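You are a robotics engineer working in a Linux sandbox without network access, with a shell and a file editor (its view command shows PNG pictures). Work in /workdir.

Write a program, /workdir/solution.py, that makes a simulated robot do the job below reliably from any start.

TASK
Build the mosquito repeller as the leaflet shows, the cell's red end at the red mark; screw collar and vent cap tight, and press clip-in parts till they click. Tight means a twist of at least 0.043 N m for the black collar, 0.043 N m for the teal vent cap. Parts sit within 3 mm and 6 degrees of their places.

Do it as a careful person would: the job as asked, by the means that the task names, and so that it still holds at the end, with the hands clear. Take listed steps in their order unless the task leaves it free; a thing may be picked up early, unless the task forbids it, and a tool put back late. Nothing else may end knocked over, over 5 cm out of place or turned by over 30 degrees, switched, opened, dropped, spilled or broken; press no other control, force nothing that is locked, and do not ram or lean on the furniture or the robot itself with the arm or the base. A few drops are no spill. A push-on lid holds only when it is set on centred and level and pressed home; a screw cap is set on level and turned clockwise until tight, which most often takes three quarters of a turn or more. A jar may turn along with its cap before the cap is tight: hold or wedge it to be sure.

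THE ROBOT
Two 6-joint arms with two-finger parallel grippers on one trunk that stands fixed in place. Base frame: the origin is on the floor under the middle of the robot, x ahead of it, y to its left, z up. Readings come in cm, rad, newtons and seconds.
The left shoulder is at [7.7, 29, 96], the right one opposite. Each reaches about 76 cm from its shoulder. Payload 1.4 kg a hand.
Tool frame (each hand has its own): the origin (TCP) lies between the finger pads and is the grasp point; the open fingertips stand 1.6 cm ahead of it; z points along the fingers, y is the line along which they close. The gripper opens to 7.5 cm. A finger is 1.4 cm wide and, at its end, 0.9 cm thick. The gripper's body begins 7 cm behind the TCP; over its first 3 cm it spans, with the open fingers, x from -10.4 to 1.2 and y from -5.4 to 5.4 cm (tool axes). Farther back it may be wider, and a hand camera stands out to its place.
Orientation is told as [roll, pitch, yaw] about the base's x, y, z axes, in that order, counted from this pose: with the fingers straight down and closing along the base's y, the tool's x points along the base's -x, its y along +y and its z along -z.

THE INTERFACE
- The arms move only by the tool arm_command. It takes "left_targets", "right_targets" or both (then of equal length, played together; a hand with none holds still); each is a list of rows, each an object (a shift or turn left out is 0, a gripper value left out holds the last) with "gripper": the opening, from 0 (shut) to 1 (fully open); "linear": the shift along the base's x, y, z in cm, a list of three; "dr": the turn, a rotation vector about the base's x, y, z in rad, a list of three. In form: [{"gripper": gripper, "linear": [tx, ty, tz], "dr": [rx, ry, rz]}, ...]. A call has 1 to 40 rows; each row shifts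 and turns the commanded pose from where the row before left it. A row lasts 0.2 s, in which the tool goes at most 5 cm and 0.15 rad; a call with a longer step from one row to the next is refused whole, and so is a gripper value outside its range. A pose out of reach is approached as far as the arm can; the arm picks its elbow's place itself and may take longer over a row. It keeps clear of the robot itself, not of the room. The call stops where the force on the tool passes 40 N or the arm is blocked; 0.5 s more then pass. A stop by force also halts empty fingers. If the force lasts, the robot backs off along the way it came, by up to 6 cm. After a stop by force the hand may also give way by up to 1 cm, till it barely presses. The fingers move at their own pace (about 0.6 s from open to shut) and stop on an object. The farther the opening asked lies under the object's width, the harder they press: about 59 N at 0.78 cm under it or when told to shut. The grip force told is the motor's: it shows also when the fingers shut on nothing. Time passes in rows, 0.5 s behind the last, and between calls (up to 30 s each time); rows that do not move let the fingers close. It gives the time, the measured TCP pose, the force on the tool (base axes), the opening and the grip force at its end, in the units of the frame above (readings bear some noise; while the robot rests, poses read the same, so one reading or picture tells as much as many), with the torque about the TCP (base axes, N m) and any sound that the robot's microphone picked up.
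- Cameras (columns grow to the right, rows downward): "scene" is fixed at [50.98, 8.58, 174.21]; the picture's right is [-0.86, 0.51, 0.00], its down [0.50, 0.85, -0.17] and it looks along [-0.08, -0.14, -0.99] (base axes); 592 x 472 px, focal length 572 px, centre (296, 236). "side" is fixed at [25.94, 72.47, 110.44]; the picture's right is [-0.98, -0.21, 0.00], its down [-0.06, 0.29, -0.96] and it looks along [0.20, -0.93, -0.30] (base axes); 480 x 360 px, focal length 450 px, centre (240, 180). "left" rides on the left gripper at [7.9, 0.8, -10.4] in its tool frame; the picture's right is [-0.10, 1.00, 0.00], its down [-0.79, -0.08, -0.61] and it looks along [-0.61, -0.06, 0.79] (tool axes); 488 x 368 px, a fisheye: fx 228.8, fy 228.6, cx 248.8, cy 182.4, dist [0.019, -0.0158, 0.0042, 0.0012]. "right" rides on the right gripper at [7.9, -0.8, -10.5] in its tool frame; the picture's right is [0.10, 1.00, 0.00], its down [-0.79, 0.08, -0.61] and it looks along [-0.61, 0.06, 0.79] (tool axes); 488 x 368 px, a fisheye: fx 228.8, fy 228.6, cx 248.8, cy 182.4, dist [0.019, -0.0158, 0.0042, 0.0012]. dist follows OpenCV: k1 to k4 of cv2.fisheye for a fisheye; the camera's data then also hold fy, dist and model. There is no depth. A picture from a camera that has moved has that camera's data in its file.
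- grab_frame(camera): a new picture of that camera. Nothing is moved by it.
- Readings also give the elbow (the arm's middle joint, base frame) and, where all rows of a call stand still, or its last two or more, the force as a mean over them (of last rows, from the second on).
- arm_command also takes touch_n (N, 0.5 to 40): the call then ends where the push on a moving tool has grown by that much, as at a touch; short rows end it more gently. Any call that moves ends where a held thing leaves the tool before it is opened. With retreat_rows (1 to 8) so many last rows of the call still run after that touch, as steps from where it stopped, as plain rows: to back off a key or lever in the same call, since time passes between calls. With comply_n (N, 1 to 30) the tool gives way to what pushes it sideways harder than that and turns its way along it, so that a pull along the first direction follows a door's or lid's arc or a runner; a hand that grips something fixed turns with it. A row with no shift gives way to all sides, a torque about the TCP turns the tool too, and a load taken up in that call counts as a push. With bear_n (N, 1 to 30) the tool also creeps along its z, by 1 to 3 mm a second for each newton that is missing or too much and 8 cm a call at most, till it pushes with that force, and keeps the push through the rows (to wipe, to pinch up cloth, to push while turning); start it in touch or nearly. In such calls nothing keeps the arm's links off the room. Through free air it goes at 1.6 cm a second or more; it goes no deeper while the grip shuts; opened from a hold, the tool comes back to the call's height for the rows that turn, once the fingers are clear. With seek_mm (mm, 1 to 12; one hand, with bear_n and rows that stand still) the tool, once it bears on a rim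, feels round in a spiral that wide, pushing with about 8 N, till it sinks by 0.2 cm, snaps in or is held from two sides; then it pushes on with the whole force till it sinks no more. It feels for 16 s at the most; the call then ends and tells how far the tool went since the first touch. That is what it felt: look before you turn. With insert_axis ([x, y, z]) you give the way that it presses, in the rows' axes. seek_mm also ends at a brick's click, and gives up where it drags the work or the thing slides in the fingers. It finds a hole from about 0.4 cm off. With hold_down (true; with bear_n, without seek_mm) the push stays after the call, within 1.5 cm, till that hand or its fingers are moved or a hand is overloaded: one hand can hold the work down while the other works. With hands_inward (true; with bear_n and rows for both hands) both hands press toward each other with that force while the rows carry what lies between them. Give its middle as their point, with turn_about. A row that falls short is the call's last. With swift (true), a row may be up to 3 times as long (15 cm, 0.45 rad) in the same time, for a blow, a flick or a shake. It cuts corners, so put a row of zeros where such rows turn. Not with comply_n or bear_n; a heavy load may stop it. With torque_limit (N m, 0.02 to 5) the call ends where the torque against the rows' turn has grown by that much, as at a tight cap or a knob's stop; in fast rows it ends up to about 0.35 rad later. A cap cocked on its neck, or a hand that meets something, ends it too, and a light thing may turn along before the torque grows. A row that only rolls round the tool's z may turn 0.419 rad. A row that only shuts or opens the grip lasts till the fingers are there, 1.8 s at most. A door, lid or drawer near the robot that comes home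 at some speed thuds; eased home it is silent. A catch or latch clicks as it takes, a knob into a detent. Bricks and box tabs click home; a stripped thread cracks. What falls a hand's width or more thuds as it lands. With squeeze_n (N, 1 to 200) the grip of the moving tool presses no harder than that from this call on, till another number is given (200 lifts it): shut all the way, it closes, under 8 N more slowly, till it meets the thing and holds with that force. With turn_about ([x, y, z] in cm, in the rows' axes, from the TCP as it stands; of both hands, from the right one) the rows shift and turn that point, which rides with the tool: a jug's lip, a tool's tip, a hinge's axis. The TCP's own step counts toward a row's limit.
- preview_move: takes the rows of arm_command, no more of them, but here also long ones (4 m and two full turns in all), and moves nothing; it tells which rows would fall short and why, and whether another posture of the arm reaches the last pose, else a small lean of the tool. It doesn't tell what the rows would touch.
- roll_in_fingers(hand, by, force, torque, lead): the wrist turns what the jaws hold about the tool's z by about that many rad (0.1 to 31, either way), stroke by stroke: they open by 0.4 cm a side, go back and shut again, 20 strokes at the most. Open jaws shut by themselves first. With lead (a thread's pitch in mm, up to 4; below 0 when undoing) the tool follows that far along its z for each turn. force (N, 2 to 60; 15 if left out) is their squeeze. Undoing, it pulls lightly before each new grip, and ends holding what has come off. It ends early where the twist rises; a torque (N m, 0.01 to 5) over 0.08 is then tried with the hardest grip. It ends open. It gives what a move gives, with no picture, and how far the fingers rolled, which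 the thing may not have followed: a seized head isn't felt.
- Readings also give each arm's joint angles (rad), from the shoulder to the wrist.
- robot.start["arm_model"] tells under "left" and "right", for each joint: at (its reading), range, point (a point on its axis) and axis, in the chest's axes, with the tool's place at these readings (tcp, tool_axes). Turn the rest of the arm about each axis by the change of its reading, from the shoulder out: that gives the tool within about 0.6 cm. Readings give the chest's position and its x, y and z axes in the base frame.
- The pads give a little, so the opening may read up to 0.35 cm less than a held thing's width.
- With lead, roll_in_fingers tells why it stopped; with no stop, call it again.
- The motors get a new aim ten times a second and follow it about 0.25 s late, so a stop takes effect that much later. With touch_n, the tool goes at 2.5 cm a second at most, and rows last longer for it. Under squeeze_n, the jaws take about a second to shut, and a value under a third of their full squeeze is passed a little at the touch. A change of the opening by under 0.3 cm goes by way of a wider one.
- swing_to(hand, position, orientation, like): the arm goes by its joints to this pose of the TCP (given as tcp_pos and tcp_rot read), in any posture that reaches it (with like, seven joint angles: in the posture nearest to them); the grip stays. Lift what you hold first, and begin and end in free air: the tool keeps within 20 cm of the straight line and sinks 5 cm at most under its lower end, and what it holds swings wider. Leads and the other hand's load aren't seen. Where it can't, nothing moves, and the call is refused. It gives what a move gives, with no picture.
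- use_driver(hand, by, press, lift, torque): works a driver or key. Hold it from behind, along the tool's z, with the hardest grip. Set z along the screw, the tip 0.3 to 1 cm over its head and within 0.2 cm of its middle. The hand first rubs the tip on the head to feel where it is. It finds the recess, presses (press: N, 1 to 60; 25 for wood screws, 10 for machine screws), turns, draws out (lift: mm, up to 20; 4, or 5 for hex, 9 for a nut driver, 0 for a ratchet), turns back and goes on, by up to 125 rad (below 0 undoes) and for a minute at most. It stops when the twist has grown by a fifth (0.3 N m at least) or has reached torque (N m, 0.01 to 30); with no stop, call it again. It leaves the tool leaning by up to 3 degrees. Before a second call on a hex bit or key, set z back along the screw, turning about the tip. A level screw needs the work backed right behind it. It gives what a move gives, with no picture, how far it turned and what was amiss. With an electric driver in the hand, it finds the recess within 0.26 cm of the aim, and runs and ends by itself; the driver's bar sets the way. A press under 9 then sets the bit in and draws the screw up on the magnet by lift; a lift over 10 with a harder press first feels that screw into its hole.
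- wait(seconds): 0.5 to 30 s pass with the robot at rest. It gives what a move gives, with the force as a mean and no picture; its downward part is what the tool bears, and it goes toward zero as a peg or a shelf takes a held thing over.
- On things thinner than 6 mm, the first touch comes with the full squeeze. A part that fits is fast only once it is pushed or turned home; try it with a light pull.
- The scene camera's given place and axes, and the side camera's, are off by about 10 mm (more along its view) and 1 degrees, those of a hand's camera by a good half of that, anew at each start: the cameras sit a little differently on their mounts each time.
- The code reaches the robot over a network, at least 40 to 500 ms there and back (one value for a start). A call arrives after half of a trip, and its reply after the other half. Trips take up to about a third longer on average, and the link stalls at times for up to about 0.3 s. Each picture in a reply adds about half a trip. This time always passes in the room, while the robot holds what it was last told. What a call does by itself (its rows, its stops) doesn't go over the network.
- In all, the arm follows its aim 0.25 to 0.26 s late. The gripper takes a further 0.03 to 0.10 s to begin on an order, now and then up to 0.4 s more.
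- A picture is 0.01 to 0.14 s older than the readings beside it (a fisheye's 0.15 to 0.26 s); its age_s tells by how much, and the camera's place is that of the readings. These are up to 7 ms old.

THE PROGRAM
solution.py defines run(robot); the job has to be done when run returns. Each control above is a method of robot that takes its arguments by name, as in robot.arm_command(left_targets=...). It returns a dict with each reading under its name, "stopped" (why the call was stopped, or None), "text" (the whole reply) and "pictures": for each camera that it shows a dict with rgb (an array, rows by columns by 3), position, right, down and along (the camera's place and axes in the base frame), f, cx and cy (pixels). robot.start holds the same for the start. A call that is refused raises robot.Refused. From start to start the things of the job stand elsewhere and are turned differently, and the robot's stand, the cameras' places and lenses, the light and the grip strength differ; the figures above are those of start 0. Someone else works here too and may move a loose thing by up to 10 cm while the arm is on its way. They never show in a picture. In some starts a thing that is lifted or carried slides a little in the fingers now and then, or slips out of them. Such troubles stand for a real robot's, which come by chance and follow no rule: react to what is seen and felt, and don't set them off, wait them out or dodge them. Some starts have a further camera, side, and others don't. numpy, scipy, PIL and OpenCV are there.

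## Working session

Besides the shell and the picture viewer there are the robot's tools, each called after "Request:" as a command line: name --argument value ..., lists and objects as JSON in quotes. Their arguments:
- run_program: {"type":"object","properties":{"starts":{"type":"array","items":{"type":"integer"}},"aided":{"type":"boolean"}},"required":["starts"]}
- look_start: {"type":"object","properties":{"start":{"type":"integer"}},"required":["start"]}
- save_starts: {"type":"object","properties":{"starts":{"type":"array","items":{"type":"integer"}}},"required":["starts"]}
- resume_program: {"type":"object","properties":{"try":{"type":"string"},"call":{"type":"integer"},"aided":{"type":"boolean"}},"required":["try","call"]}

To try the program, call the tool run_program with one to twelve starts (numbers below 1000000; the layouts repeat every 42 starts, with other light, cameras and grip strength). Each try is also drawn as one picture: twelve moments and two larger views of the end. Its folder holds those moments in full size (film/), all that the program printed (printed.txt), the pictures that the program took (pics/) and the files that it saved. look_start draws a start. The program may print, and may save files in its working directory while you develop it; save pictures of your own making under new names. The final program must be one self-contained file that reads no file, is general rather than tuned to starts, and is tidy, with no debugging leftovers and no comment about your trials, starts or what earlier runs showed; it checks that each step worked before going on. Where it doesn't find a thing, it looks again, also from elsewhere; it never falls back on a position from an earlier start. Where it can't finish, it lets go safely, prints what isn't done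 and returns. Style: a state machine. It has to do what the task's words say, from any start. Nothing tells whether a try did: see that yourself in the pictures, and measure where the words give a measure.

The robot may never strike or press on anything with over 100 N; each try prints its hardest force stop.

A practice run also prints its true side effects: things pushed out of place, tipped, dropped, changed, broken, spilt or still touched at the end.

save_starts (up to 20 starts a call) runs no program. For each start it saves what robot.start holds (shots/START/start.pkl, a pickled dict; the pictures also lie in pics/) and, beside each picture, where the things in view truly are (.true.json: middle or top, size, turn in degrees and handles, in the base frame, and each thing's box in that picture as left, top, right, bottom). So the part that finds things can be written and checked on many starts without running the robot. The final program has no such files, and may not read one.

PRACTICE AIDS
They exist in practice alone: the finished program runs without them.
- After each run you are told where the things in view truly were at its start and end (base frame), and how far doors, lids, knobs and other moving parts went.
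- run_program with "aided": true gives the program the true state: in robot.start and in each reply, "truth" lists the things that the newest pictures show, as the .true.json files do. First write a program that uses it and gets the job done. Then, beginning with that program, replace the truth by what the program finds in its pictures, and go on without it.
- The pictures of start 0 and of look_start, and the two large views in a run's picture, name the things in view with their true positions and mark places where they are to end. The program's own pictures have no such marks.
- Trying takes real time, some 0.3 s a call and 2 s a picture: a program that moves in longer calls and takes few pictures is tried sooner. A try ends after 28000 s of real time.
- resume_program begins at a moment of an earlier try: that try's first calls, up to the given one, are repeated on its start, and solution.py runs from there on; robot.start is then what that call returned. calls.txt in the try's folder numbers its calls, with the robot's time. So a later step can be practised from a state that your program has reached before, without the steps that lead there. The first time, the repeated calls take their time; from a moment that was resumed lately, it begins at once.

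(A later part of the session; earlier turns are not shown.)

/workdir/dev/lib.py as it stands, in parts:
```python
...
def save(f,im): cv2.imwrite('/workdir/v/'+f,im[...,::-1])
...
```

```bash
cd /workdir; ls runs/050_start1007 runs/050_start1007/film; wc -l runs/050_start1007/calls.txt; cat runs/050_start1007/printed.txt; head -c 9000 runs/050_start1007/calls.txt
```

```text
runs/050_start1007:
calls.txt
film
film.png
pics
printed.txt
solution.py

runs/050_start1007/film:
00_0s.png
01_43s.png
02_97s.png
03_123s.png
04_188s.png
05_269s.png
06_380s.png
07_535s.png
08_748s.png
09_884s.png
10_1039s.png
11_1190s.png
519 runs/050_start1007/calls.txt
the heater cell is not where it was
the heater cell is nowhere to be seen
the heater cell is nowhere to be seen
the heater cell is nowhere to be seen
the heater cell is nowhere to be seen
the heater cell is nowhere to be seen
the heater cell is nowhere to be seen
the heater cell is nowhere to be seen
the heater cell is nowhere to be seen
the heater cell is nowhere to be seen
the heater cell is nowhere to be seen
the heater cell is nowhere to be seen
Not done: heater cell, cell cover, lamp lens, button cap, refill, wick holder, collar, wick, heater shell, heating ring, vent cap
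1 6.7 s arm_command
2 8.9 s arm_command
3 9.9 s wait
4 10.0 s grab_frame
5 14.8 s arm_command
6 15.9 s wait
7 16.0 s grab_frame
8 22.1 s arm_command
9 23.2 s wait
10 23.2 s grab_frame
11 26.4 s arm_command
12 27.5 s wait
13 27.6 s grab_frame
14 31.7 s arm_command
15 37.3 s arm_command
16 38.4 s wait
17 38.4 s grab_frame
18 42.9 s arm_command
19 44.0 s wait
20 44.0 s grab_frame
21 49.0 s arm_command
22 50.1 s wait
23 50.2 s grab_frame
24 53.4 s arm_command
25 54.5 s wait
26 54.5 s grab_frame
27 80.7 s arm_command
28 84.7 s arm_command
29 85.7 s wait
30 85.8 s grab_frame
31 90.2 s arm_command
32 91.3 s wait
33 91.4 s grab_frame
34 97.1 s arm_command
35 98.1 s wait
36 98.2 s grab_frame
37 100.5 s arm_command
38 101.5 s wait
39 101.6 s grab_frame
40 104.5 s arm_command
41 106.7 s arm_command
42 108.3 s arm_command
43 110.3 s arm_command
44 116.6 s arm_command
45 117.7 s wait
46 117.8 s grab_frame
47 120.3 s arm_command
48 122.0 s arm_command
49 123.1 s arm_command
50 124.5 s arm_command
51 126.3 s arm_command
52 133.4 s arm_command
53 139.4 s arm_command
54 140.5 s wait
55 140.6 s grab_frame
56 145.2 s arm_command
57 146.3 s wait
58 146.3 s grab_frame
59 149.0 s arm_command
60 150.5 s arm_command
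61 153.7 s arm_command
62 154.8 s wait
63 154.9 s grab_frame
64 159.6 s arm_command
65 160.7 s wait
66 160.8 s grab_frame
67 166.3 s arm_command
68 167.4 s wait
69 167.4 s grab_frame
70 174.7 s arm_command
71 175.8 s wait
72 175.8 s grab_frame
73 183.5 s arm_command
74 188.4 s arm_command
75 189.5 s wait
76 189.5 s grab_frame
77 193.4 s arm_command
78 194.5 s wait
79 194.6 s grab_frame
80 200.0 s arm_command
81 201.0 s wait
82 201.1 s grab_frame
83 204.5 s arm_command
84 205.6 s wait
85 205.6 s grab_frame
86 210.0 s arm_command
87 215.4 s arm_command
88 216.4 s wait
89 216.5 s grab_frame
90 220.3 s arm_command
91 221.4 s wait
92 221.5 s grab_frame
93 225.8 s arm_command
94 226.8 s wait
95 226.9 s grab_frame
96 230.1 s arm_command
97 231.3 s wait
98 231.3 s grab_frame
99 241.8 s arm_command
100 243.4 s arm_command
101 249.4 s arm_command
102 253.8 s arm_command
103 254.9 s wait
104 255.0 s grab_frame
105 259.3 s arm_command
106 260.3 s wait
107 260.4 s grab_frame
108 268.1 s arm_command
109 269.2 s wait
110 269.3 s grab_frame
111 272.8 s arm_command
112 273.9 s wait
113 274.0 s grab_frame
114 279.0 s arm_command
115 280.0 s wait
116 280.1 s grab_frame
117 283.4 s arm_command
118 284.5 s wait
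119 284.6 s grab_frame
120 289.1 s arm_command
121 294.5 s arm_command
122 295.6 s wait
123 295.7 s grab_frame
124 299.3 s arm_command
125 300.4 s wait
126 300.5 s grab_frame
127 304.6 s arm_command
128 305.7 s wait
129 305.8 s grab_frame
130 309.5 s arm_command
131 310.6 s wait
132 310.7 s grab_frame
133 321.2 s arm_command
134 322.7 s arm_command
135 328.3 s arm_command
136 332.9 s arm_command
137 334.0 s wait
138 334.1 s grab_frame
139 338.7 s arm_command
140 339.8 s wait
141 339.9 s grab_frame
142 344.2 s arm_command
143 345.3 s wait
144 345.4 s grab_frame
145 352.9 s arm_command
146 354.0 s wait
147 354.1 s grab_frame
148 359.2 s arm_command
149 360.2 s wait
150 360.3 s grab_frame
151 363.4 s arm_command
152 364.5 s wait
153 364.6 s grab_frame
154 368.8 s arm_command
155 369.8 s wait
156 369.9 s grab_frame
157 373.6 s arm_command
158 374.7 s wait
159 374.8 s grab_frame
160 380.3 s arm_command
161 381.3 s wait
162 381.4 s grab_frame
163 384.8 s arm_command
164 385.9 s wait
165 386.0 s grab_frame
166 390.4 s arm_command
167 395.8 s arm_command
168 396.8 s wait
169 396.9 s grab_frame
170 400.6 s arm_command
171 401.7 s wait
172 401.8 s grab_frame
173 406.1 s arm_command
174 407.2 s wait
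175 407.2 s grab_frame
176 410.8 s arm_command
177 411.9 s wait
178 412.0 s grab_frame
179 419.8 s arm_command
180 421.3 s arm_command
181 425.9 s arm_command
182 430.5 s arm_command
183 431.6 s wait
184 431.6 s grab_frame
185 436.0 s arm_command
186 437.0 s wait
187 437.1 s grab_frame
188 441.0 s arm_command
189 442.1 s wait
190 442.2 s grab_frame
191 450.1 s arm_command
192 451.2 s wait
193 451.3 s grab_frame
194 456.9 s arm_command
195 457.9 s wait
196 458.0 s grab_frame
197 461.3 s arm_command
198 462.4 s wait
199 462.5 s grab_frame
200 466.7 s arm_command
201 467.8 s wait
202 467.8 s grab_frame
203 471.8 s arm_command
204 472.8 s wait
205 472.9 s grab_frame
206 478.0 s arm_command
207 479.1 s wait
208 479.1 s grab_frame
209 482.2 s arm_command
210 483.3 s wait
211 483.4 s grab_frame
212 488.4 s arm_command
213 494.1 s arm_command
214 495.1 s wait
215 495.2 s grab_frame
216 498.6 s arm_command
217 499.7 s wait
218 499.8 s grab_frame
219 504.0 s arm_command
220 505.1 s wait
221 505.2 s grab_frame
222 508.8 s arm_command
223 509.8 s wait
224 509.9 s grab_frame
225 518.5 s arm_command
226 520.0 s arm_command
227 524.4 s arm_command
228 528.8 s arm_command
229 529.9 s wait
230 530.0 s grab_frame
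231 534.6 s arm_command
232 535.7 s wait
233 535.8 s grab_frame
234 541.5 s arm_command
235 542.5 s wait
236 542.6 s grab_frame
237 546.0 s arm_command
238 547.1 s wait
239 547.2 s grab_frame
240 552.5 s arm_command
241 553.6 s wait
242 553.7 s grab_frame
243 557.0 s arm_command
244 558.0 s wait
245 558.1 s grab_frame
246 562.4 s arm_command
247 567.8 s arm_command
248 568.9 s wait
249 569.0 s grab_frame
250 572.6 s arm_command
251 573.7 s wait
252 573.7 s grab_frame
253 578.0 s arm_command
254 579.0 s wait
255 579.1 s grab_frame
256 582.1 s arm_command
257 583.1 s wait
258 583.2 s grab_frame
259 591.4 s arm_command
260 592.9 s arm_command
261 599.0 s arm_command
262 603.6 s arm_command
263 604.6 s wait
264 604.7 s grab_frame
265 609.0 s arm_command
266 610.0 s wait
267 610.2 s grab_frame
268 616.7 s arm_command
269 617.8 s wait
270 617.9 s grab_frame
271 621.1 s arm_command
272 622.2 s wait
273 622.2 s grab_frame
274 627.3 s arm_command
275 628.4 s wait
276 628.4 s grab_frame
277 631.8 s arm_command
278 632.8 s wait
279 632.9 s grab_frame
280 637.4 s arm_command
281 642.8 s arm_command
282 643.9 s wait
283 644.0 s grab_frame
284 647.5 s arm_command
285 648.6 s wait
286 648.7 s grab_frame
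287 653.0 s arm_command
288 654.0 s wait
289 654.2 s grab_frame
290 657.8 s arm_command
291 658.8 s wait
292 658.9 s grab_frame
293 664.3 s arm_command
294 665.8 s arm_command
295 671.5 s arm_command
296 676.1 s arm_command
297 677.2 s wait
298 677.3 s grab_frame
299 681.7 s arm_command
300 682.8 s wait
301 682.9 s grab_frame
302 686.5 s arm_command
303 687.6 s wait
304 687.7 s grab_frame
305 696.7 s arm_command
306 697.8 s wait
307 697.9 s grab_frame
308 708.4 s arm_command
309 709.5 s wait
310 709.6 s grab_frame
311 714.5 s arm_command
312 715.5 s wait
313 715.6 s grab_frame
314 721.5 s arm_command
315 722.6 s wait
316 722.6 s grab_frame
317 726.1 s arm_command
318 727.1 s wait
319 727.2 s grab_frame
320 732.7 s arm_command
321 733.8 s wait
322 733.9 s grab_frame
323 737.3 s arm_command
324 738.4 s wait
325 738.4 s grab_frame
326 742.7 s arm_command
327 748.1 s arm_command
328 749.2 s wait
329 749.3 s grab_frame
330 753.0 s arm_command
331 754.0 s wait
332 754.1 s grab_frame
333 758.4 s arm_command
334 759.5 s wait
335 759.5 s grab_frame
336 763.2 s arm_command
337 764.3 s wait
338 764.4 s grab_frame
339 778.0 s arm_command
340 779.5 s arm_command
341 784.1 s arm_command
342 788.8 s arm_command
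343 789.8 s wait
344 789.9 s grab_frame
345 794.3 s arm_command
346 795.4 s wait
347 795.5 s grab_frame
348 799.8 s arm_command
349 800.9 s wait
350 800.9 s grab_frame
351 808.5 s arm_command
352 809.6 s wait
353 809.7 s grab_frame
354 814.6 s arm_command
355 815.7 s wait
356 815.7 s grab_frame
357 819.3 s arm_command
358 820.3 s wait
359 820.4 s grab_frame
360 827.9 s arm_command
361 829.0 s wait
362 829.0 s grab_frame
363 834.9 s arm_command
364 836.0 s wait
365 836.1 s grab_frame
366 841.1 s arm_command
367 842.2 s wait
368 842.3 s grab_frame
369 845.7 s arm_command
370 846.8 s wait
371 846.9 s grab_frame
372 852.0 s arm_command
373 857.8 s arm_command
374 858.8 s wait
375 858.9 s grab_frame
376 862.3 s arm_command
377 863.4 s wait
378 863.4 s grab_frame
379 867.8 s arm_command
380 868.8 s wait
381 868.9 s grab_frame
382 872.7 s arm_command
383 873.8 s wait
384 873.8 s grab_frame
385 883.6 s arm_command
386 885.0 s arm_command
387 889.7 s arm_command
388 894.3 s arm_command
389 895.4 s wait
390 895.5 s grab_frame
391 900.4 s arm_command
392 901.4 s wait
393 901.5 s grab_frame
394 905.5 s arm_command
395 906.6 s wait
396 906.7 s grab_frame
397 914.7 s arm_command
398 915.7 s wait
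399 915.8 s grab_frame
400 921.5 s arm_command
401 922.5 s wait
402 922.6 s grab_frame
403 926.4 s arm_command
404 927.5 s wait
405 927.6 s grab_frame
406 931.6 s arm_command
407 932.7 s wait
408 932.8 s grab_frame
409 937.2 s arm_command
410 938.3 s wait
411 938.4 s grab_frame
412 943.8 s arm_command
413 944.8 s wait
414 944.9 s grab_frame
415 948.2 s arm_command
416 949.3 s wait
417 949.4 s grab_frame
418 955.1 s arm_command
419 960.7 s arm_command
420 961.8 s wait
421 961.9 s grab_frame
422 965.5 s arm_command
423 966.5 s
```

```bash
cd /workdir; cat src/k_job.py
```

```text
# ---------------------------------------------------------------- the job

MOST_TROUBLES, MOST_GRIPS, MOST_MISSES = 12, 16, 14     # for each part
SQUEEZE, PRESSES = 40, (8, 14, 21, 28)                  # N
TIGHT = 0.043                                           # N m
SLIPPING_TWIST = 3.7 * TIGHT                            # the fingers slip on a screwed part at about this twist
FINGER_FRICTION = 0.73
SINK_PER_RAD = 0.05
UNFIT = 6                                               # the cost of a pose that won't do


class Job:
    """The state machine. Each state is a method that returns the next state."""

    def __init__(self, robot):
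        self.bench, self.refusal = Bench(robot), robot.Refused
        self.todo, self.leg, self.foot_slides = list(STEPS), None, 0
        self.begin_part()

    def begin_part(self):
        self.troubles, self.grips, self.shunned, self.failed_plans = 0, 0, [], 0
        self.in_the_way, self.cleared = None, set()
        self.turn, self.ledges, self.pressed = 0, [], []
        self.next_rim()
        self.engaged, self.screwed, self.stiff_strokes = False, 0.0, 0
        self.bench.sounds.clear()
        self.heard_before, self.lead = 0, 0.0

    def next_rim(self):
        self.misses, self.silent_presses = [], 0
        self.hole, self.drift = np.zeros((2, 3))

    def run(self):
        state = self.survey
        while state:
            state = self.step(state)

    def step(self, state):
        try:
            return state()
        except (Trouble, self.refusal, np.linalg.LinAlgError) as trouble:
            print(trouble)
            self.troubles += 1
            if state == self.finish:
                return None
            return self.recover if self.troubles < MOST_TROUBLES + 4 else self.finish

    @property
    def name(self):
        """The part that is being handled."""
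        return self.in_the_way or self.todo[0]

    @property
    def part(self):
        return PARTS[self.name]

    @property
    def hand(self):
        return self.leg.hand

    @property
    def holding(self):
        return bool(self.leg and self.hand.held)

    @property
    def tip(self):
        """The point of the held part that has to find its way in (tool frame)."""
        return self.hand.held.middle if self.name == "cell" else self.hand.held.T[:3, 3]

    @property
    def clicked(self):
        """A click counts only if the held part is low enough for it to be its own."""
        heard = "snap" in self.bench.sounds[self.heard_before:]
        return self.part.fixing == CLIP and heard and self.offset()[2] < self.part.ledges[-1] + 0.2

    @property
    def open_clips(self):
        """How many clips are open, going by what has been heard since this part was begun."""
        return (self.part.fixing == CLIP) + self.bench.sounds.count("pop") - self.bench.sounds.count("snap")

    @property
    def carrier(self):
        return self.bench.things[self.part.carrier]

    @property
    def seat(self):
        return seat_poses(self.name, self.carrier)[self.turn]

    def over_seat(self, height):
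        """The tool pose that holds the part this far above its seat."""
        return shifted(self.seat, height * EZ) @ inverse(self.hand.held.T)

    def offset(self):
        """Where the tip is from its place at home, in the carrier's axes."""
        return (apply(self.hand.tool, self.tip) - apply(self.over_seat(0), self.tip)) @ self.carrier.T[:3, :3]

    def goal_costs(self, goals, relief, lift=3.0):
        """How badly each of some poses, and the way down to it, suits the part as it is held."""
        tools = goals @ inverse(self.hand.held.T)
        joints, reach = self.hand.cal.solve(tools)
        reach = np.minimum(reach, self.hand.cal.solve(shifted(tools, lift * EZ))[1] + 0.03)
        room, least = (relief.close_room(tools, self.leg.width, self.leg.width + 1.0, tight) for tight in (False, True))
        cost = 10 * np.maximum(0.3 - reach, 0) + 100 * (reach < 0.02) + 2 * np.clip(0.2 - room, 0, 0.5) + 4 * np.maximum(0.2 - least, 0)
        return cost + 4 * tools[:, 2, 1] ** 2 + 2 * (1 + tools[:, 2, 2]) + 0.3 * np.abs(joints[:, 5])

    def seat_costs(self):
        seats, relief = seat_poses(self.name, self.carrier), self.bench.relief()
        return self.goal_costs(shifted(seats, self.part.spare * EZ), relief, lift_over(self.name, seats[0], relief) - 0.5)

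    def hover(self, hand, T, opening=None, name=None):
        """Goes above a tool pose and makes sure that everything around it is still in its place."""
        relief = self.bench.relief()
        self.bench.use(hand)
        hand.travel(hand.clear_above(T, relief, opening or hand.width), relief, opening)
        self.bench.check_around(self.bench.look(hand, name), T[:3, 3], name)

    def check_attitude(self, T):
        """The hand must not need a big turn to bring the held part down with this tool pose."""
        if norm(gap(T, self.hand.tool)[3:]) > 0.3:
            raise Trouble(f"the {self.part.title} has swung in the fingers")

    def withdraw(self, hand):
        hand.slide(hand.clear_above(hand.tool, self.bench.relief(), hand.width))

    def line_up(self, hand, T):
        """Brings the fingers exactly above a tool pose, before they go down past something close by."""
        hand.settle(shifted(T, (hand.tool - T)[2, 3] * EZ), FINGERTIP * EZ, within=0.08, tilt=0.03, above=(-0.4, 0.4))

    def close_on(self, name, leg):
        """Takes a leg's grip on a part and returns the part's pose in the tool frame. Fingers that shut on nothing go deeper."""
        bench, hand, thing = self.bench, leg.hand, self.bench.things[name]
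        planned = squared_up(name, thing.T)

        def grasp(back=0.0):
            T = aligned(name, thing.T, planned) @ leg.grip
            return shifted(T, back * unit(EZ - T[2, 1] * T[:3, 1]))

        opening = bench.relief(name).widest_opening(grasp(), leg.width)
        self.hover(hand, grasp(2), opening, name)
        self.shunned.append((hand, grasp()))
        if opening < leg.width + 1.5:
            self.line_up(hand, grasp(2))
            if (hand.tool - grasp())[2, 3] > 11:
                hand.slide(grasp(3))
                bench.look(hand, name)
                self.line_up(hand, grasp(2))
        if abs(grasp()[2, 1]) > 0.1:
            hand.slide(grasp(2))
        hand.slide(grasp(0.5))
        bench.look(hand, name)
        hand.settle(grasp(), FINGERTIP * EZ, within=0.07, tilt=0.025)
        for deeper in range(3):
            if deeper:
                hand.open_to(opening)
                hand.dip(0.22, FINGERTIP * EZ)
                hand.relax()
            before = inverse(hand.tool) @ aligned(name, thing.T, planned)
            hand.grip(0, squeeze_n=SQUEEZE)
            if hand.width > 0.2:
                break
        if not (0.5 * leg.width if leg.goals is None else leg.width - 0.37) < hand.width < leg.width + 0.2:
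            raise Trouble(f"the fingers missed the {PARTS[name].title}")
        self.shunned.pop()
        return before

    def touch_top(self, name, leg):
        """Brings the fingertips down on a part."""
        hand, thing = leg.hand, self.bench.things[name]
        self.hover(hand, shifted(thing.T @ leg.grip, 0.5 * EZ), leg.width, name)
        tool = shifted(thing.T @ leg.grip, 0.2 * EZ)
        self.line_up(hand, tool)
        hand.slide(shifted(tool, 0.8 * EZ), 0.6)
        hand.settle(tool, FINGERTIP * EZ, within=0.08, tilt=0.04, above=(0.5, 1.0))
        hand.dip(1.1, FINGERTIP * EZ)

    def inspect(self):
        self.bench.inspect(self.name, self.bench.things[self.name].middle, max(2, SHAPES[self.name].radius), 19, 0.3 * self.troubles)
        if self.name in self.bench.lost:
            raise Trouble(f"the {self.part.title} is not where it was")

    # States: finding and picking up.

    def survey(self):
        self.bench.survey()
        return self.locate

    def locate(self):
        bench, self.in_the_way = self.bench, self.in_the_way if self.holding else None
        if self.troubles >= MOST_TROUBLES or self.grips > MOST_GRIPS:
            return self.put_aside if self.holding else self.finish
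        bench.find_lost(0.3 * self.troubles, needed=("foot", self.name))
        for name in ("foot", self.name):
            if name in bench.lost:
                raise Trouble(f"the {PARTS[name].title} is nowhere to be seen")
        if self.holding:
            return self.approach if self.leg.final else self.put_aside
        if bench.things[self.name].base:
            return self.check
        if "refill" in self.todo and self.foot_slides < 3:
            self.leg = better_place(bench)
            if self.leg:
                return self.slide_foot
        self.inspect()
        return self.plan

    def slide_foot(self):
        bench, hand, foot = self.bench, self.hand, self.bench.things["foot"]
        self.foot_slides += 1
        shift = self.leg.goals[:3, 3] - foot.T[:3, 3]
        held = self.close_on("foot", self.leg)
        hand.slide(shifted(hand.tool, shift), 0.6, free=False)
        hand.relax()
        foot.T = shifted(foot.T, (hand.tool @ held - foot.T)[:3, 3] * [1, 1, 0])
        foot.cov = RESTING
        hand.open_to(hand.opening)
        self.withdraw(hand)
        bench.inspect("foot", foot.middle, 2, 25)
        return self.locate

    def plan(self):
        self.grips += 1
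        name, bench, shunned = self.name, self.bench, self.shunned
        leg = Planner(name, bench).first_leg(shunned) or Planner(name, bench, bold=True).first_leg(shunned)
        self.failed_plans += not leg
        places = [bench.things[name].middle] + [apply(self.seat, SHAPES[name].middle)] * (not leg)
        others = [other for other in crowding(name, bench, places) if other not in self.cleared]
        self.leg = leg or freeing_leg(name, bench, shunned)
        if others and (not self.leg or self.failed_plans + len(shunned) > 1):
            self.in_the_way = others[0]
            return self.clear
        if not self.leg:
            raise Trouble(f"no grip takes the {self.part.title} to its place")
        return self.pick

    def clear(self):
        """Takes away a part that is in the fingers' way."""
        self.cleared.add(self.name)
        self.grips, self.shunned, self.failed_plans = self.grips + 1, [], 0
        self.inspect()
        self.leg = freeing_leg(self.name, self.bench)
        if not self.leg:
            raise Trouble(f"no grip takes the {self.part.title} out of the way")
        return self.pick

    def pick(self):
        hand, leg = self.hand, self.leg
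        before = self.close_on(self.name, leg)
        hand.take(self.name, before if leg.goals is None else gripped(self.name, before))
        self.lead, self.heard_before = self.bench.things.pop(self.name).lead, len(self.bench.sounds)
        hand.slide(shifted(hand.tool, 2 * EZ), 0.6)
        if leg.goals is None:
            return self.put_aside
        return self.approach if leg.final else self.set_down

    def put_aside(self):
        """Picks free spots for the held part, so that it can be gripped anew. A freed part keeps its attitude at first."""
        planner, T = Planner(self.name, self.bench), self.hand.tool @ self.hand.held.T
        for rests in (self.part.stops, [T[:3, :3]])[self.leg.goals is None and self.grips < 2:]:
            stops = planner.stops(rests, T[:3, 3])[0]
            goals = (stops[norm(stops[:, :2, 3] - T[:2, 3], axis=1) > 3, None] @ like_turns(self.name)).reshape(-1, 4, 4)
            if len(goals) and self.goal_costs(goals, planner.relief).min() < UNFIT:
                break
        if not len(goals):
            raise Trouble(f"there is no free spot for the {self.part.title}")
        self.leg.goals, self.leg.final = goals, False
        return self.set_down

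    def set_down(self):
        bench, hand, relief, shape = self.bench, self.hand, self.bench.relief(), SHAPES[self.name]
        goals, closing = self.leg.goals, hand.held.T[1, :3]
        middles, levels = goals[:, :3] @ [*shape.middle, 1], (goals[:, 2, :3] @ shape.corners.T).min(1) + goals[:, 2, 3]
        tilted = np.array([laid(shape, goals[:, :3, :3] @ rotation(slack * closing), middles, levels) for slack in (0, -SLACK, SLACK)])
        costs = np.array([self.goal_costs(poses, relief) + 0.7 * (k > 0) for k, poses in enumerate(tilted)])
        slack, k = np.unravel_index(costs.argmin(), costs.shape)
        self.hover(hand, tilted[slack, k] @ inverse(hand.held.T))
        tool = tilted[slack, k] @ inverse(hand.held.T)
        self.check_attitude(tool)
        hand.slide(shifted(tool, 0.4 * EZ))
        hand.settle(tool, FINGERTIP * EZ, within=0.3, tilt=0.03, above=(0.1, 0.55))
        hand.dip((hand.tool - tool)[2, 3] + 0.25, FINGERTIP * EZ)
        hand.relax()
        drift = (apply(hand.tool, hand.held.middle) - middles[k]) * [1, 1, 0]
        bench.place(Thing(self.name, shifted(goals[k], drift), RESTING, level=True))
        bench.things[self.name].lead = self.lead
        hand.open_to(relief.widest_opening(hand.tool, self.leg.width))
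        self.withdraw(hand)
        return self.locate

    # States: fitting.

    def approach(self):
        costs = self.seat_costs()
        self.turn = costs.argmin()
        if costs.min() > UNFIT:
            self.leg.final = False
            raise Trouble(f"the {self.part.title} can't be put in with this grip")
        self.hover(self.hand, self.over_seat(0), name=self.part.carrier)
        self.ledges = list(self.part.ledges)
        self.next_rim()
        return self.align

    def align(self):
        """Lines the part up just above the next rim, so that it comes down where the hole is likeliest to be."""
        bench, hand, ledge = self.bench, self.hand, self.ledges[0]
        self.hole = likeliest_hole(self.misses, self.part.play)
        aside = self.carrier.T[:3, :3] @ (self.hole - self.drift)
        if self.offset()[2] < ledge - self.part.throat:
            hand.slide(shifted(hand.tool, (ledge + 0.4 - self.offset()[2]) * EZ), 0.6, free=False)
        for k in range(4):
            far = norm(self.offset() - ledge * EZ) > 1.0
            if not far and (k or not self.misses):
                bench.look(hand, self.part.carrier)
            if self.seat_costs()[self.turn] > UNFIT + 1:
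                raise Trouble(f"the {self.part.title} can't be put in from this side")
            self.check_attitude(self.over_seat(0))
            if far or norm(self.offset()[:2]) > 1.5:
                hand.slide(self.over_seat(ledge + 0.5), 0.6)
            elif hand.settle(shifted(self.over_seat(ledge), aside), self.tip, within=0.045, above=(0.18, 0.7),
                             tilt=0.008 + 0.04 / hand.held.shape.radius, free=ledge == self.part.ledges[0]) < 0.35:
                break
        return self.insert

    def insert(self):
        """Dips the part past the next rim, and looks how far it has got."""
        hand, part, ledge = self.hand, self.part, self.ledges[0]
        last = len(self.ledges) == 1
        self.engaged = part.fixing == SCREW and last
        hand.dip(self.offset()[2] - ledge + part.throat + 0.35, self.tip)
        if 0.03 < ledge - self.offset()[2] < part.throat and part.widths[0] > 1 and not (self.engaged or self.clicked):
            hand.push(5, self.tip)
        hand.relax()
        if self.clicked:
            return self.release
        hand.knocked = True
        self.bench.look(hand, part.carrier)
        *aside, height = self.offset()
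        if norm(aside) > max(part.play) + (0.25 if height > ledge - part.throat else 0.6):
            self.engaged = False
            return self.caught
        if self.engaged:
            return self.screw
        if part.fixing == CLIP and last:
            return self.press if -0.25 < height < ledge - 0.12 else self.caught
        if height > ledge - part.throat:
            return self.caught
        if last:
            return self.sink
        self.ledges.pop(0)
        self.next_rim()
        return self.align if height > self.ledges[0] else self.insert

    def caught(self):
        """The part has come down on the rim. The height of that touch tells how a slim part is really held."""
        before = self.offset()
        rise = self.ledges[0] - 0.03 - before[2]
        if norm(before[:2]) < 0.8 and (rise < 0 or self.part.widths[0] < 3 and len(self.misses) < 4 and not self.silent_presses):
            self.hand.touched(self.tip, np.clip(rise * (0.8 if rise < 0 else 0.3 if self.misses else 0.6), -0.5, 0.5))
        self.drift[:2] = np.clip(self.drift + 0.4 * np.clip(before - self.hole, -0.2, 0.2), -0.25, 0.25)[:2]
        self.misses = [miss + self.offset() - before for miss in (*self.misses, before)]
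        if len(self.misses) > MOST_MISSES:
            self.leg.final = self.name == "wick" and self.troubles % 3 < 2
            raise Trouble(f"the {self.part.title} does not find its way in")
        return self.insert if norm(before[:2]) < 0.5 and self.hand.rub(self.tip) else self.align

    def sink(self):
        """Lowers a loose part to the bottom."""
        hand, spare = self.hand, self.part.spare
        if self.offset()[2] > spare + 0.4:
            hand.slide(self.over_seat(spare + 0.2), 0.4, free=False)
        hand.push(4, self.tip)
        hand.relax()
        self.bench.look(hand, self.part.carrier)
        if self.offset()[2] > self.ledges[0] - self.part.throat:
            return self.caught
        self.engaged = True
        return self.release

    def press_until(self, done, hand, point, forces=PRESSES):
        for force in forces:
            if not done():
                hand.push(force, point)
        hand.relax()

    def press(self):
        """Presses a clip-in part, hard only if it is surely past the rim. If it is in but won't click, it is let go."""
        ledge = self.ledges[0]
        self.press_until(lambda: self.clicked or self.offset()[2] < -0.35, self.hand, self.tip,
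                         PRESSES if self.offset()[2] < ledge - 0.4 else PRESSES[:2])
        if self.clicked:
            return self.release
        self.bench.look(self.hand, self.part.carrier)
        *aside, height = self.offset()
        askew = angle_between((self.hand.tool @ self.hand.held.T)[:3, 2], self.seat[:3, 2]) > 0.15
        if norm(aside) < 0.25 and -0.25 < height < ledge - 0.12 and not askew:
            self.silent_presses += 1
            if height < ledge - 0.45 or self.silent_presses > 2:
                return self.release
        return self.caught

    def turned(self, angle, height):
        """The tool pose after a clockwise turn about the seat's axis."""
        R, axis = about(2, -angle), self.seat[:3, 3]
        return pose(R, axis - R @ axis) @ self.over_seat(height)

    def stroke_ends(self):
        """How far the hand can turn back and on about the seat's axis."""
        angles = np.arange(-40, 41) / 10
        tools = self.turned(angles, 0.1)
        room = self.bench.relief().close_room(tools, self.leg.width, self.leg.width + 1.0, tight=True)
        reach = np.minimum(self.hand.cal.solve(tools)[1], self.hand.cal.solve(shifted(tools, 2.5 * EZ))[1] + 0.05)
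        blocked = angles[(reach < 0.07) | (room < min(room[40], 0) - 0.1)]
        first, last = blocked[blocked < 0].max(initial=-4) + 0.1, blocked[blocked > 0].min(initial=4) - 0.1
        if last - first < 0.7:
            raise Trouble(f"there is no room to turn the {self.part.title}")
        return first, last

    def arc(self, end, step=0.12, sink=0.0, **options):
        """Turns the hand about the seat's axis to an angle, sinking by so much for each rad."""
        hand, roll = self.hand, self.hand.u[5]
        turns = np.linspace(0, end - self.angle, int(abs(end - self.angle) / step) + 2)[1:]
        path = [hand.cal.joints_for(self.turned(self.angle + turn, max(self.height - sink * turn, 0))) for turn in turns]
        try:
            hand.follow(path, **options)
        finally:
            rolled = roll - hand.u[5]
            turn = rolled + wrap(gap(self.turned(self.angle, 0), hand.tool)[5] - rolled)
            self.angle, self.height = self.angle + turn, max(self.height - sink * turn, 0)

    def screw(self):
        self.angle, self.height = 0.0, np.clip(self.offset()[2] - 0.15, 0, self.part.ledges[-1])
        self.range, self.stiff_strokes = self.stroke_ends(), 0
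        return self.stroke if self.range[1] > 0.6 else self.wind_back

    def stroke(self):
        """Turns the part on, slowly near the thread's end, with a grip so light that it slips well past tight."""
        hand, stiff = self.hand, False
        hand.grip(0, squeeze_n=100 * SLIPPING_TWIST / (FINGER_FRICTION * self.leg.width))
        if abs(hand.width - self.leg.width) > 0.3:
            raise Trouble(f"the {self.part.title} is not between the fingers")
        while not stiff and self.range[1] - self.angle > 0.25:
            start, easy = self.angle, self.part.thread - 0.6 - self.screwed
            turn, step = (min(easy, 1.5), 0.12) if easy > 0.4 and not self.stiff_strokes else (0.4, 0.05)
            try:
                self.arc(min(start + turn, self.range[1]), step, SINK_PER_RAD, free=False, ease=False, torque_limit=1.5 * TIGHT)
                stiff = hand.twist > SLIPPING_TWIST or self.angle - start < 0.1
            except Stopped as stop:
                if "torque" not in str(stop):
                    break
                stiff = True
            self.screwed += self.angle - start
            self.stiff_strokes = self.stiff_strokes + 1 if stiff else 0
        enough = 2 if self.screwed > self.part.thread - 0.6 else 4
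        return self.release if self.stiff_strokes >= enough or self.screwed > self.part.thread + 4 else self.wind_back

    def wind_back(self):
        """Lets go, and centres the hand for the next stroke."""
        hand = self.hand
        hand.relax()
        hand.grip(self.leg.width + 0.9)
        if self.range[1] - self.angle < 0.7:
            self.arc(max(self.range[0], self.angle - max(self.part.thread + 1 - self.screwed, 1.5)))
        hand.settle(self.turned(self.angle, self.height), hand.held.middle, within=0.08, tilt=0.03, above=(-0.15, 0.15))
        return self.stroke

    def release(self):
        bench, hand, self.engaged = self.bench, self.hand, False
        hand.relax()
        base, opening = self.carrier.base or self.carrier, bench.relief().widest_opening(hand.tool, self.leg.width)
        bench.place(Thing(self.name, inverse(base.T) @ self.seat, base=base))
        self.leg.grip, self.pressed = inverse(squared_up(self.name, self.seat)) @ self.over_seat(0.1), []
        hand.open_to(opening)
        self.withdraw(hand)
        return self.check

    def seen_in_place(self):
        """The fitted part as it is seen from two sides, or more if in doubt, and how high it stands; None if it is not there."""
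        bench, seen, rise = self.bench, None, 0
        bench.views = []
        for sides in SIDES:
            bench.look_around(bench.things[self.name].middle, 18, 0.3 * self.troubles, self.name, sides)
            if bench.views:
                seen, rise = bench.measure(self.name, bench.views)
                if not 0.1 < seen.rating < SURE:
                    break
        return seen if seen and seen.rating > FOUND and rise < 1.5 else None, rise

    def check(self):
        """A clip-in part is home if it has clicked; any other must be seen in its place."""
        bench, part = self.bench, self.part
        if (self.open_clips > 0 or self.name == "cap" and not self.pressed) and self.to_press():
            return self.press_home
        if part.fixing == CLIP and self.open_clips <= 0:
            return self.next_part
        seen, rise = self.seen_in_place()
        fast = {LOOSE: True, CLIP: "snap" in bench.sounds or self.troubles > 2, SCREW: self.stiff_strokes}[part.fixing]
        if seen and seen.rating > 0.6 and rise < 0.25 and fast:
            return self.next_part
        print(f"the {part.title} is not home yet")
        self.troubles += 1
        if self.troubles >= MOST_TROUBLES:
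            return self.finish
        if seen and part.fixing == SCREW:
            return self.grip_again
        if seen and part.carrier != "foot":
            bench.place(seen)
            return self.plan
        bench.lose(self.name)
        return self.locate

    def next_part(self):
        if self.open_clips > 0:
            print(f"Not sure: a clip has not been heard to click after the {self.part.title}")
        self.todo.pop(0)
        self.begin_part()
        return self.locate if self.todo else self.finish

    def to_press(self):
        """The fitted parts whose clips may be open, the likeliest first. Work on top of the shell tends to unclip it."""
        fitted = [name for name in reversed(STEPS) if name in self.bench.things and self.bench.things[name].base]
        covered, close = {"holder": "collar", "ring": "cap"}, (self.name, self.part.carrier)
        names = [name for name in fitted if PARTS[name].fixing == CLIP and covered.get(name) not in fitted
                 and (name in close or "pop" in self.bench.sounds)]
        if "snap" in self.bench.sounds:
            names.sort(key=lambda name: name != "shell")
        rounds = {name: self.pressed.count(name) / (1 + (name == "shell")) for name in names}
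        return sorted((name for name in names if rounds[name] < 2), key=lambda name: rounds[name] + 2 * (name not in close))

    def press_home(self):
        """Presses on top of a fitted part with the fingertips. Every other time, the shell is pressed down in a grip instead."""
        name, point = self.to_press()[0], FINGERTIP * EZ
        by_sides = name == "shell" and self.pressed.count(name) % 2
        self.pressed.append(name)
        leg = pressing_leg(name, self.bench, by_sides)
        if not leg:
            return self.check
        hand, thing, before = leg.hand, self.bench.things[name], self.open_clips
        if by_sides:
            self.close_on(name, leg)
        else:
            self.touch_top(name, leg)
        self.press_until(lambda: self.open_clips < before or (hand.tool - thing.T @ leg.grip)[2, 3] < -0.5, hand, point)
        hand.open_to(hand.opening)
        self.withdraw(hand)
        return self.check

    def grip_again(self):
        """Goes back to a part that sits on its thread, where it must not be lifted."""
        self.close_on(self.name, self.leg)
        self.hand.take(self.name, inverse(self.hand.tool) @ self.seat)
        del self.bench.things[self.name]
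        self.engaged = True
        return self.screw

    # States: when something went wrong, and at the end.

    def recover(self):
        for hand in self.bench.hands:
            if hand.held and hand.emptied and not self.engaged:
                self.bench.lost[self.name], hand.held = apply(hand.tool, hand.held.middle), None
            if hand.held and (self.engaged or self.leg.final and self.clicked):
                return self.release
            if not hand.held and hand.width < hand.opening - 0.3:
                hand.open_to(hand.opening)
            self.withdraw(hand)
        return self.locate

    def finish(self):
        if self.todo:
            print("Not done:", ", ".join(PARTS[name].title for name in self.todo))
        relief = self.bench.relief()
        if self.holding:
            hand = self.hand
            hand.slide(shifted(hand.tool, -max(relief.wide_room(hand.tool, hand.width, hand.load_points) - 0.2, 0) * EZ))
            hand.open_to(self.leg.width + 1)
        for hand in self.bench.hands:
            hand.park(relief)


def run(robot):
    Job(robot).run()
```

```bash
cd /workdir; ls runs/050_start1007/pics | head -40; cat runs/050_start1001/printed.txt; wc -l runs/050_start1001/calls.txt; ls runs/050_start1001/film; ls runs/050_start1001/pics | wc -l
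```

```text
000_left.json
000_left.png
000_right.json
000_right.png
000_scene.json
000_scene.png
000_side.json
000_side.png
005_right.json
005_right.png
009_right.json
009_right.png
013_right.json
013_right.png
017_right.json
017_right.png
022_left.json
022_left.png
026_left.json
026_left.png
030_left.json
030_left.png
034_left.json
034_left.png
040_right.json
040_right.png
044_right.json
044_right.png
048_right.json
048_right.png
051_right.json
051_right.png
061_right.json
061_right.png
073_left.json
073_left.png
076_left.json
076_left.png
082_left.json
082_left.png
the lamp lens can't be put in from this side
the button cap does not find its way in
no longer in its place: heater shell
the wick is not home yet
no grip takes the wick to its place
no grip takes the wick to its place
no grip takes the wick to its place
no grip takes the wick to its place
no grip takes the wick to its place
no grip takes the wick to its place
no grip takes the wick to its place
no grip takes the wick to its place
no grip takes the wick to its place
no grip takes the wick to its place
no grip takes the wick to its place
Not done: wick, heater shell, heating ring, vent cap
1212 runs/050_start1001/calls.txt
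00_0s.png
01_89s.png
02_143s.png
03_237s.png
04_368s.png
05_568s.png
06_784s.png
07_1078s.png
08_1336s.png
09_1644s.png
10_1922s.png
11_2320s.png
436
```

View /workdir/runs/050_start1007/film.png

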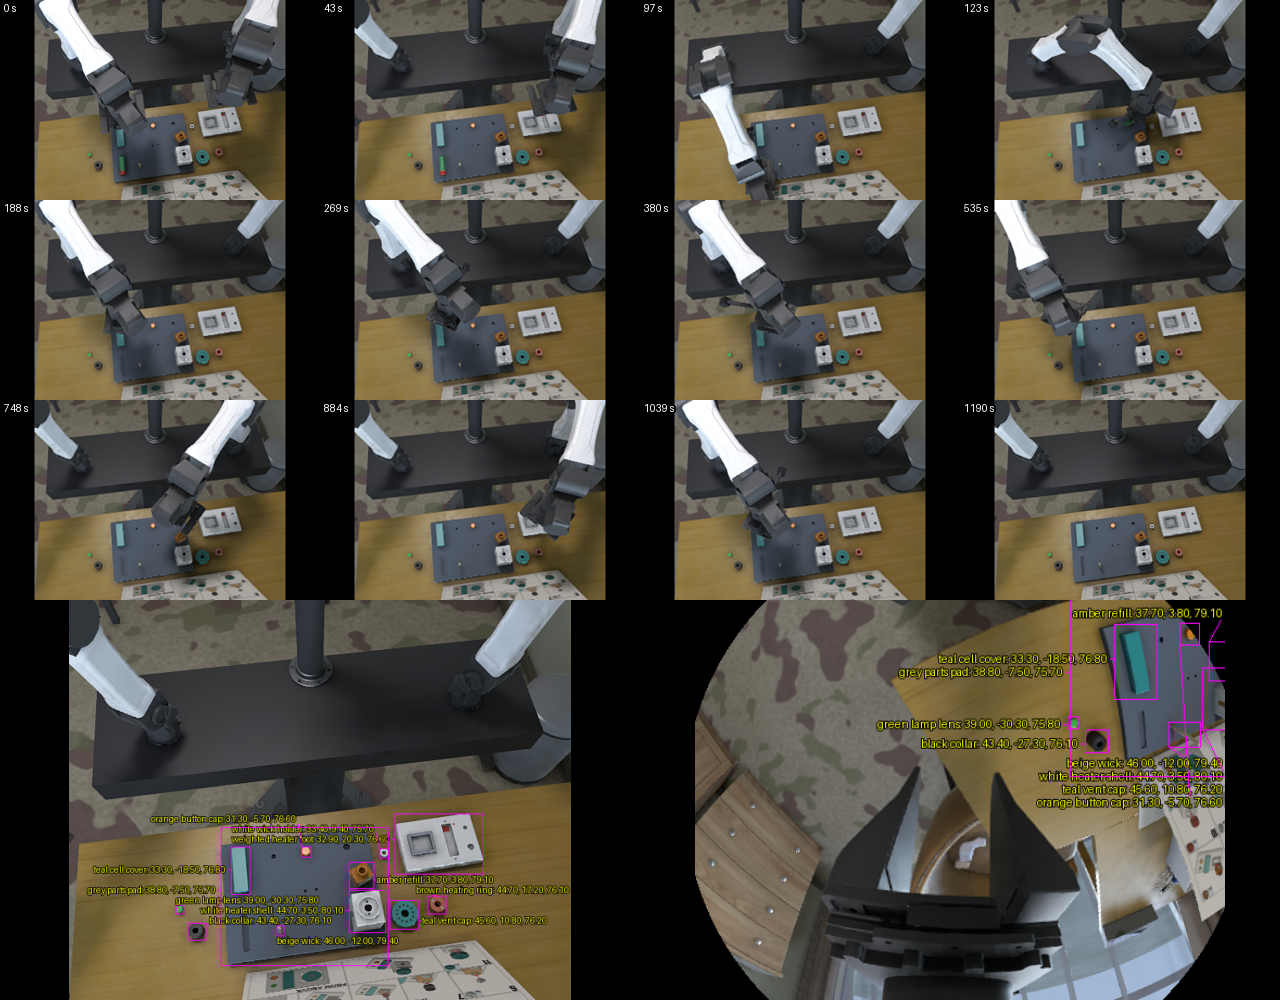

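View /workdir/runs/050_start1001/film.png

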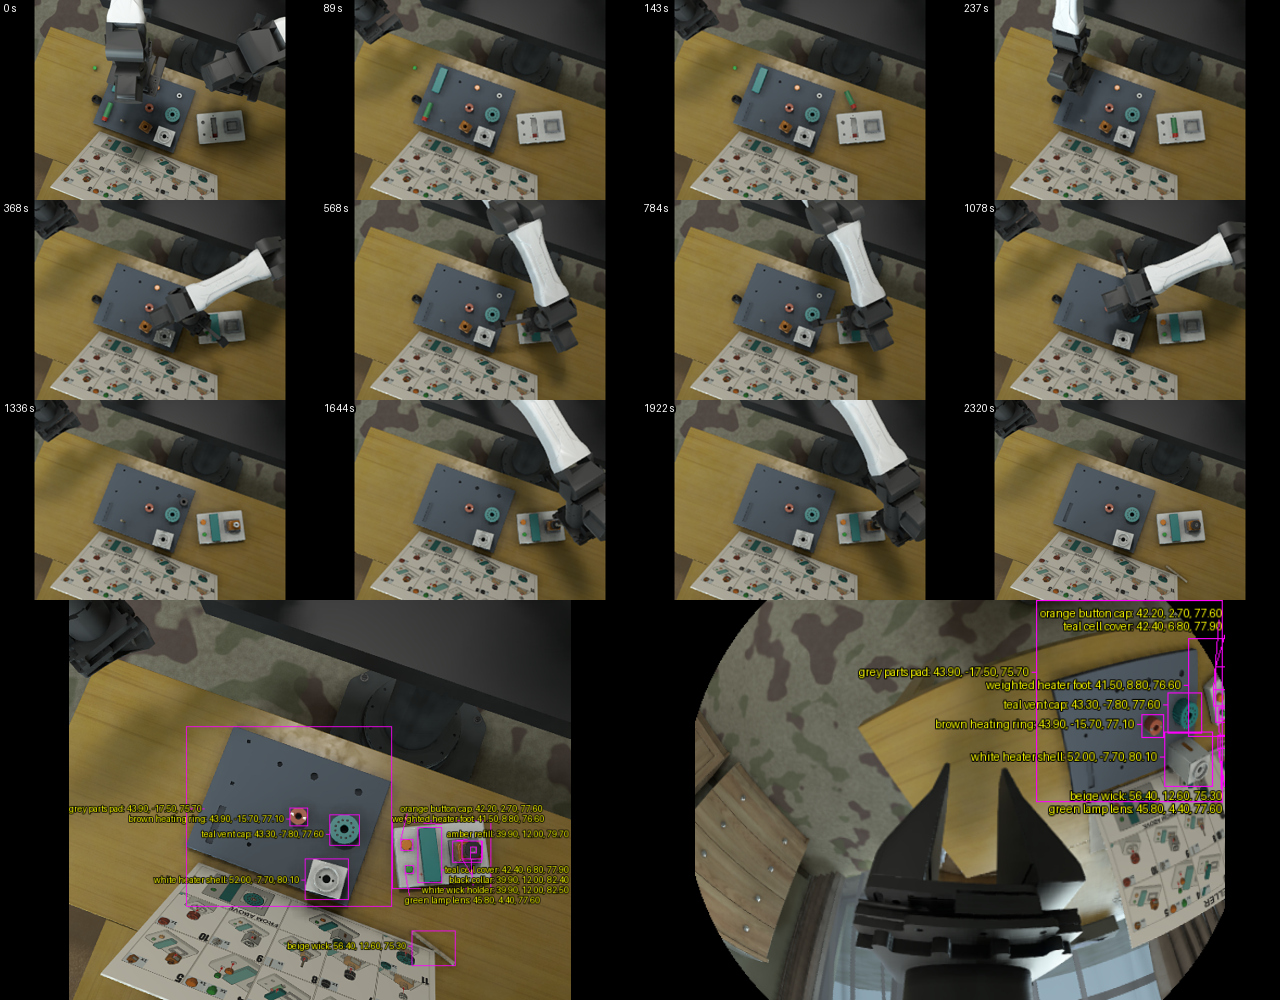

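```bash
cd /workdir; python3 -c "
from PIL import Image
import glob
fs=['runs/050_start1007/pics/%s.png'%n for n in ['048_right','051_right','061_right','073_left','076_left']]
ims=[Image.open(f).convert('RGB') for f in fs]+[Image.open('runs/050_start1007/film/03_123s.png').convert('RGB').resize((488,389))]
W=Image.new('RGB',(488*3,389*2))
for i,im in enumerate(ims): W.paste(im,(488*(i%3),389*(i//3)))
W.save('v/a.png')
"; cat runs/050_start1007/pics/061_right.json; ls runs/050_start1001/pics | grep png | tail -70 | tr '\n' ' '
```

```text
{"position": [34.08, -4.89, 90.77], "right": [-0.8846, -0.4662, -0.0098], "down": [-0.3749, 0.6985, 0.6095], "along": [-0.2773, 0.5429, -0.7927], "f": 228.8, "cx": 248.8, "cy": 182.4, "fy": 228.6, "dist": [0.019, -0.0158, 0.0042, 0.0012], "model": "fisheye", "age_s": 0.215}556_right.png 560_right.png 564_left.png 567_left.png 577_left.png 580_left.png 589_left.png 599_right.png 602_right.png 605_right.png 608_right.png 618_right.png 630_right.png 633_right.png 637_left.png 640_left.png 649_left.png 652_left.png 659_left.png 665_left.png 669_left.png 675_left.png 679_left.png 683_right.png 686_right.png 690_left.png 693_left.png 700_left.png 703_left.png 710_left.png 719_right.png 722_right.png 725_right.png 728_right.png 738_right.png 747_right.png 750_right.png 754_left.png 760_right.png 763_right.png 766_right.png 769_right.png 774_left.png 777_left.png 787_left.png 790_left.png 796_left.png 813_left.png 828_left.png 832_left.png 878_left.png 881_left.png 886_right.png 890_right.png 894_right.png 897_right.png 908_right.png 911_right.png 920_right.png 928_right.png 931_right.png 941_right.png 958_right.png 961_right.png 970_right.png 975_right.png 978_right.png 987_right.png 993_right.png 996_right.png 
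```

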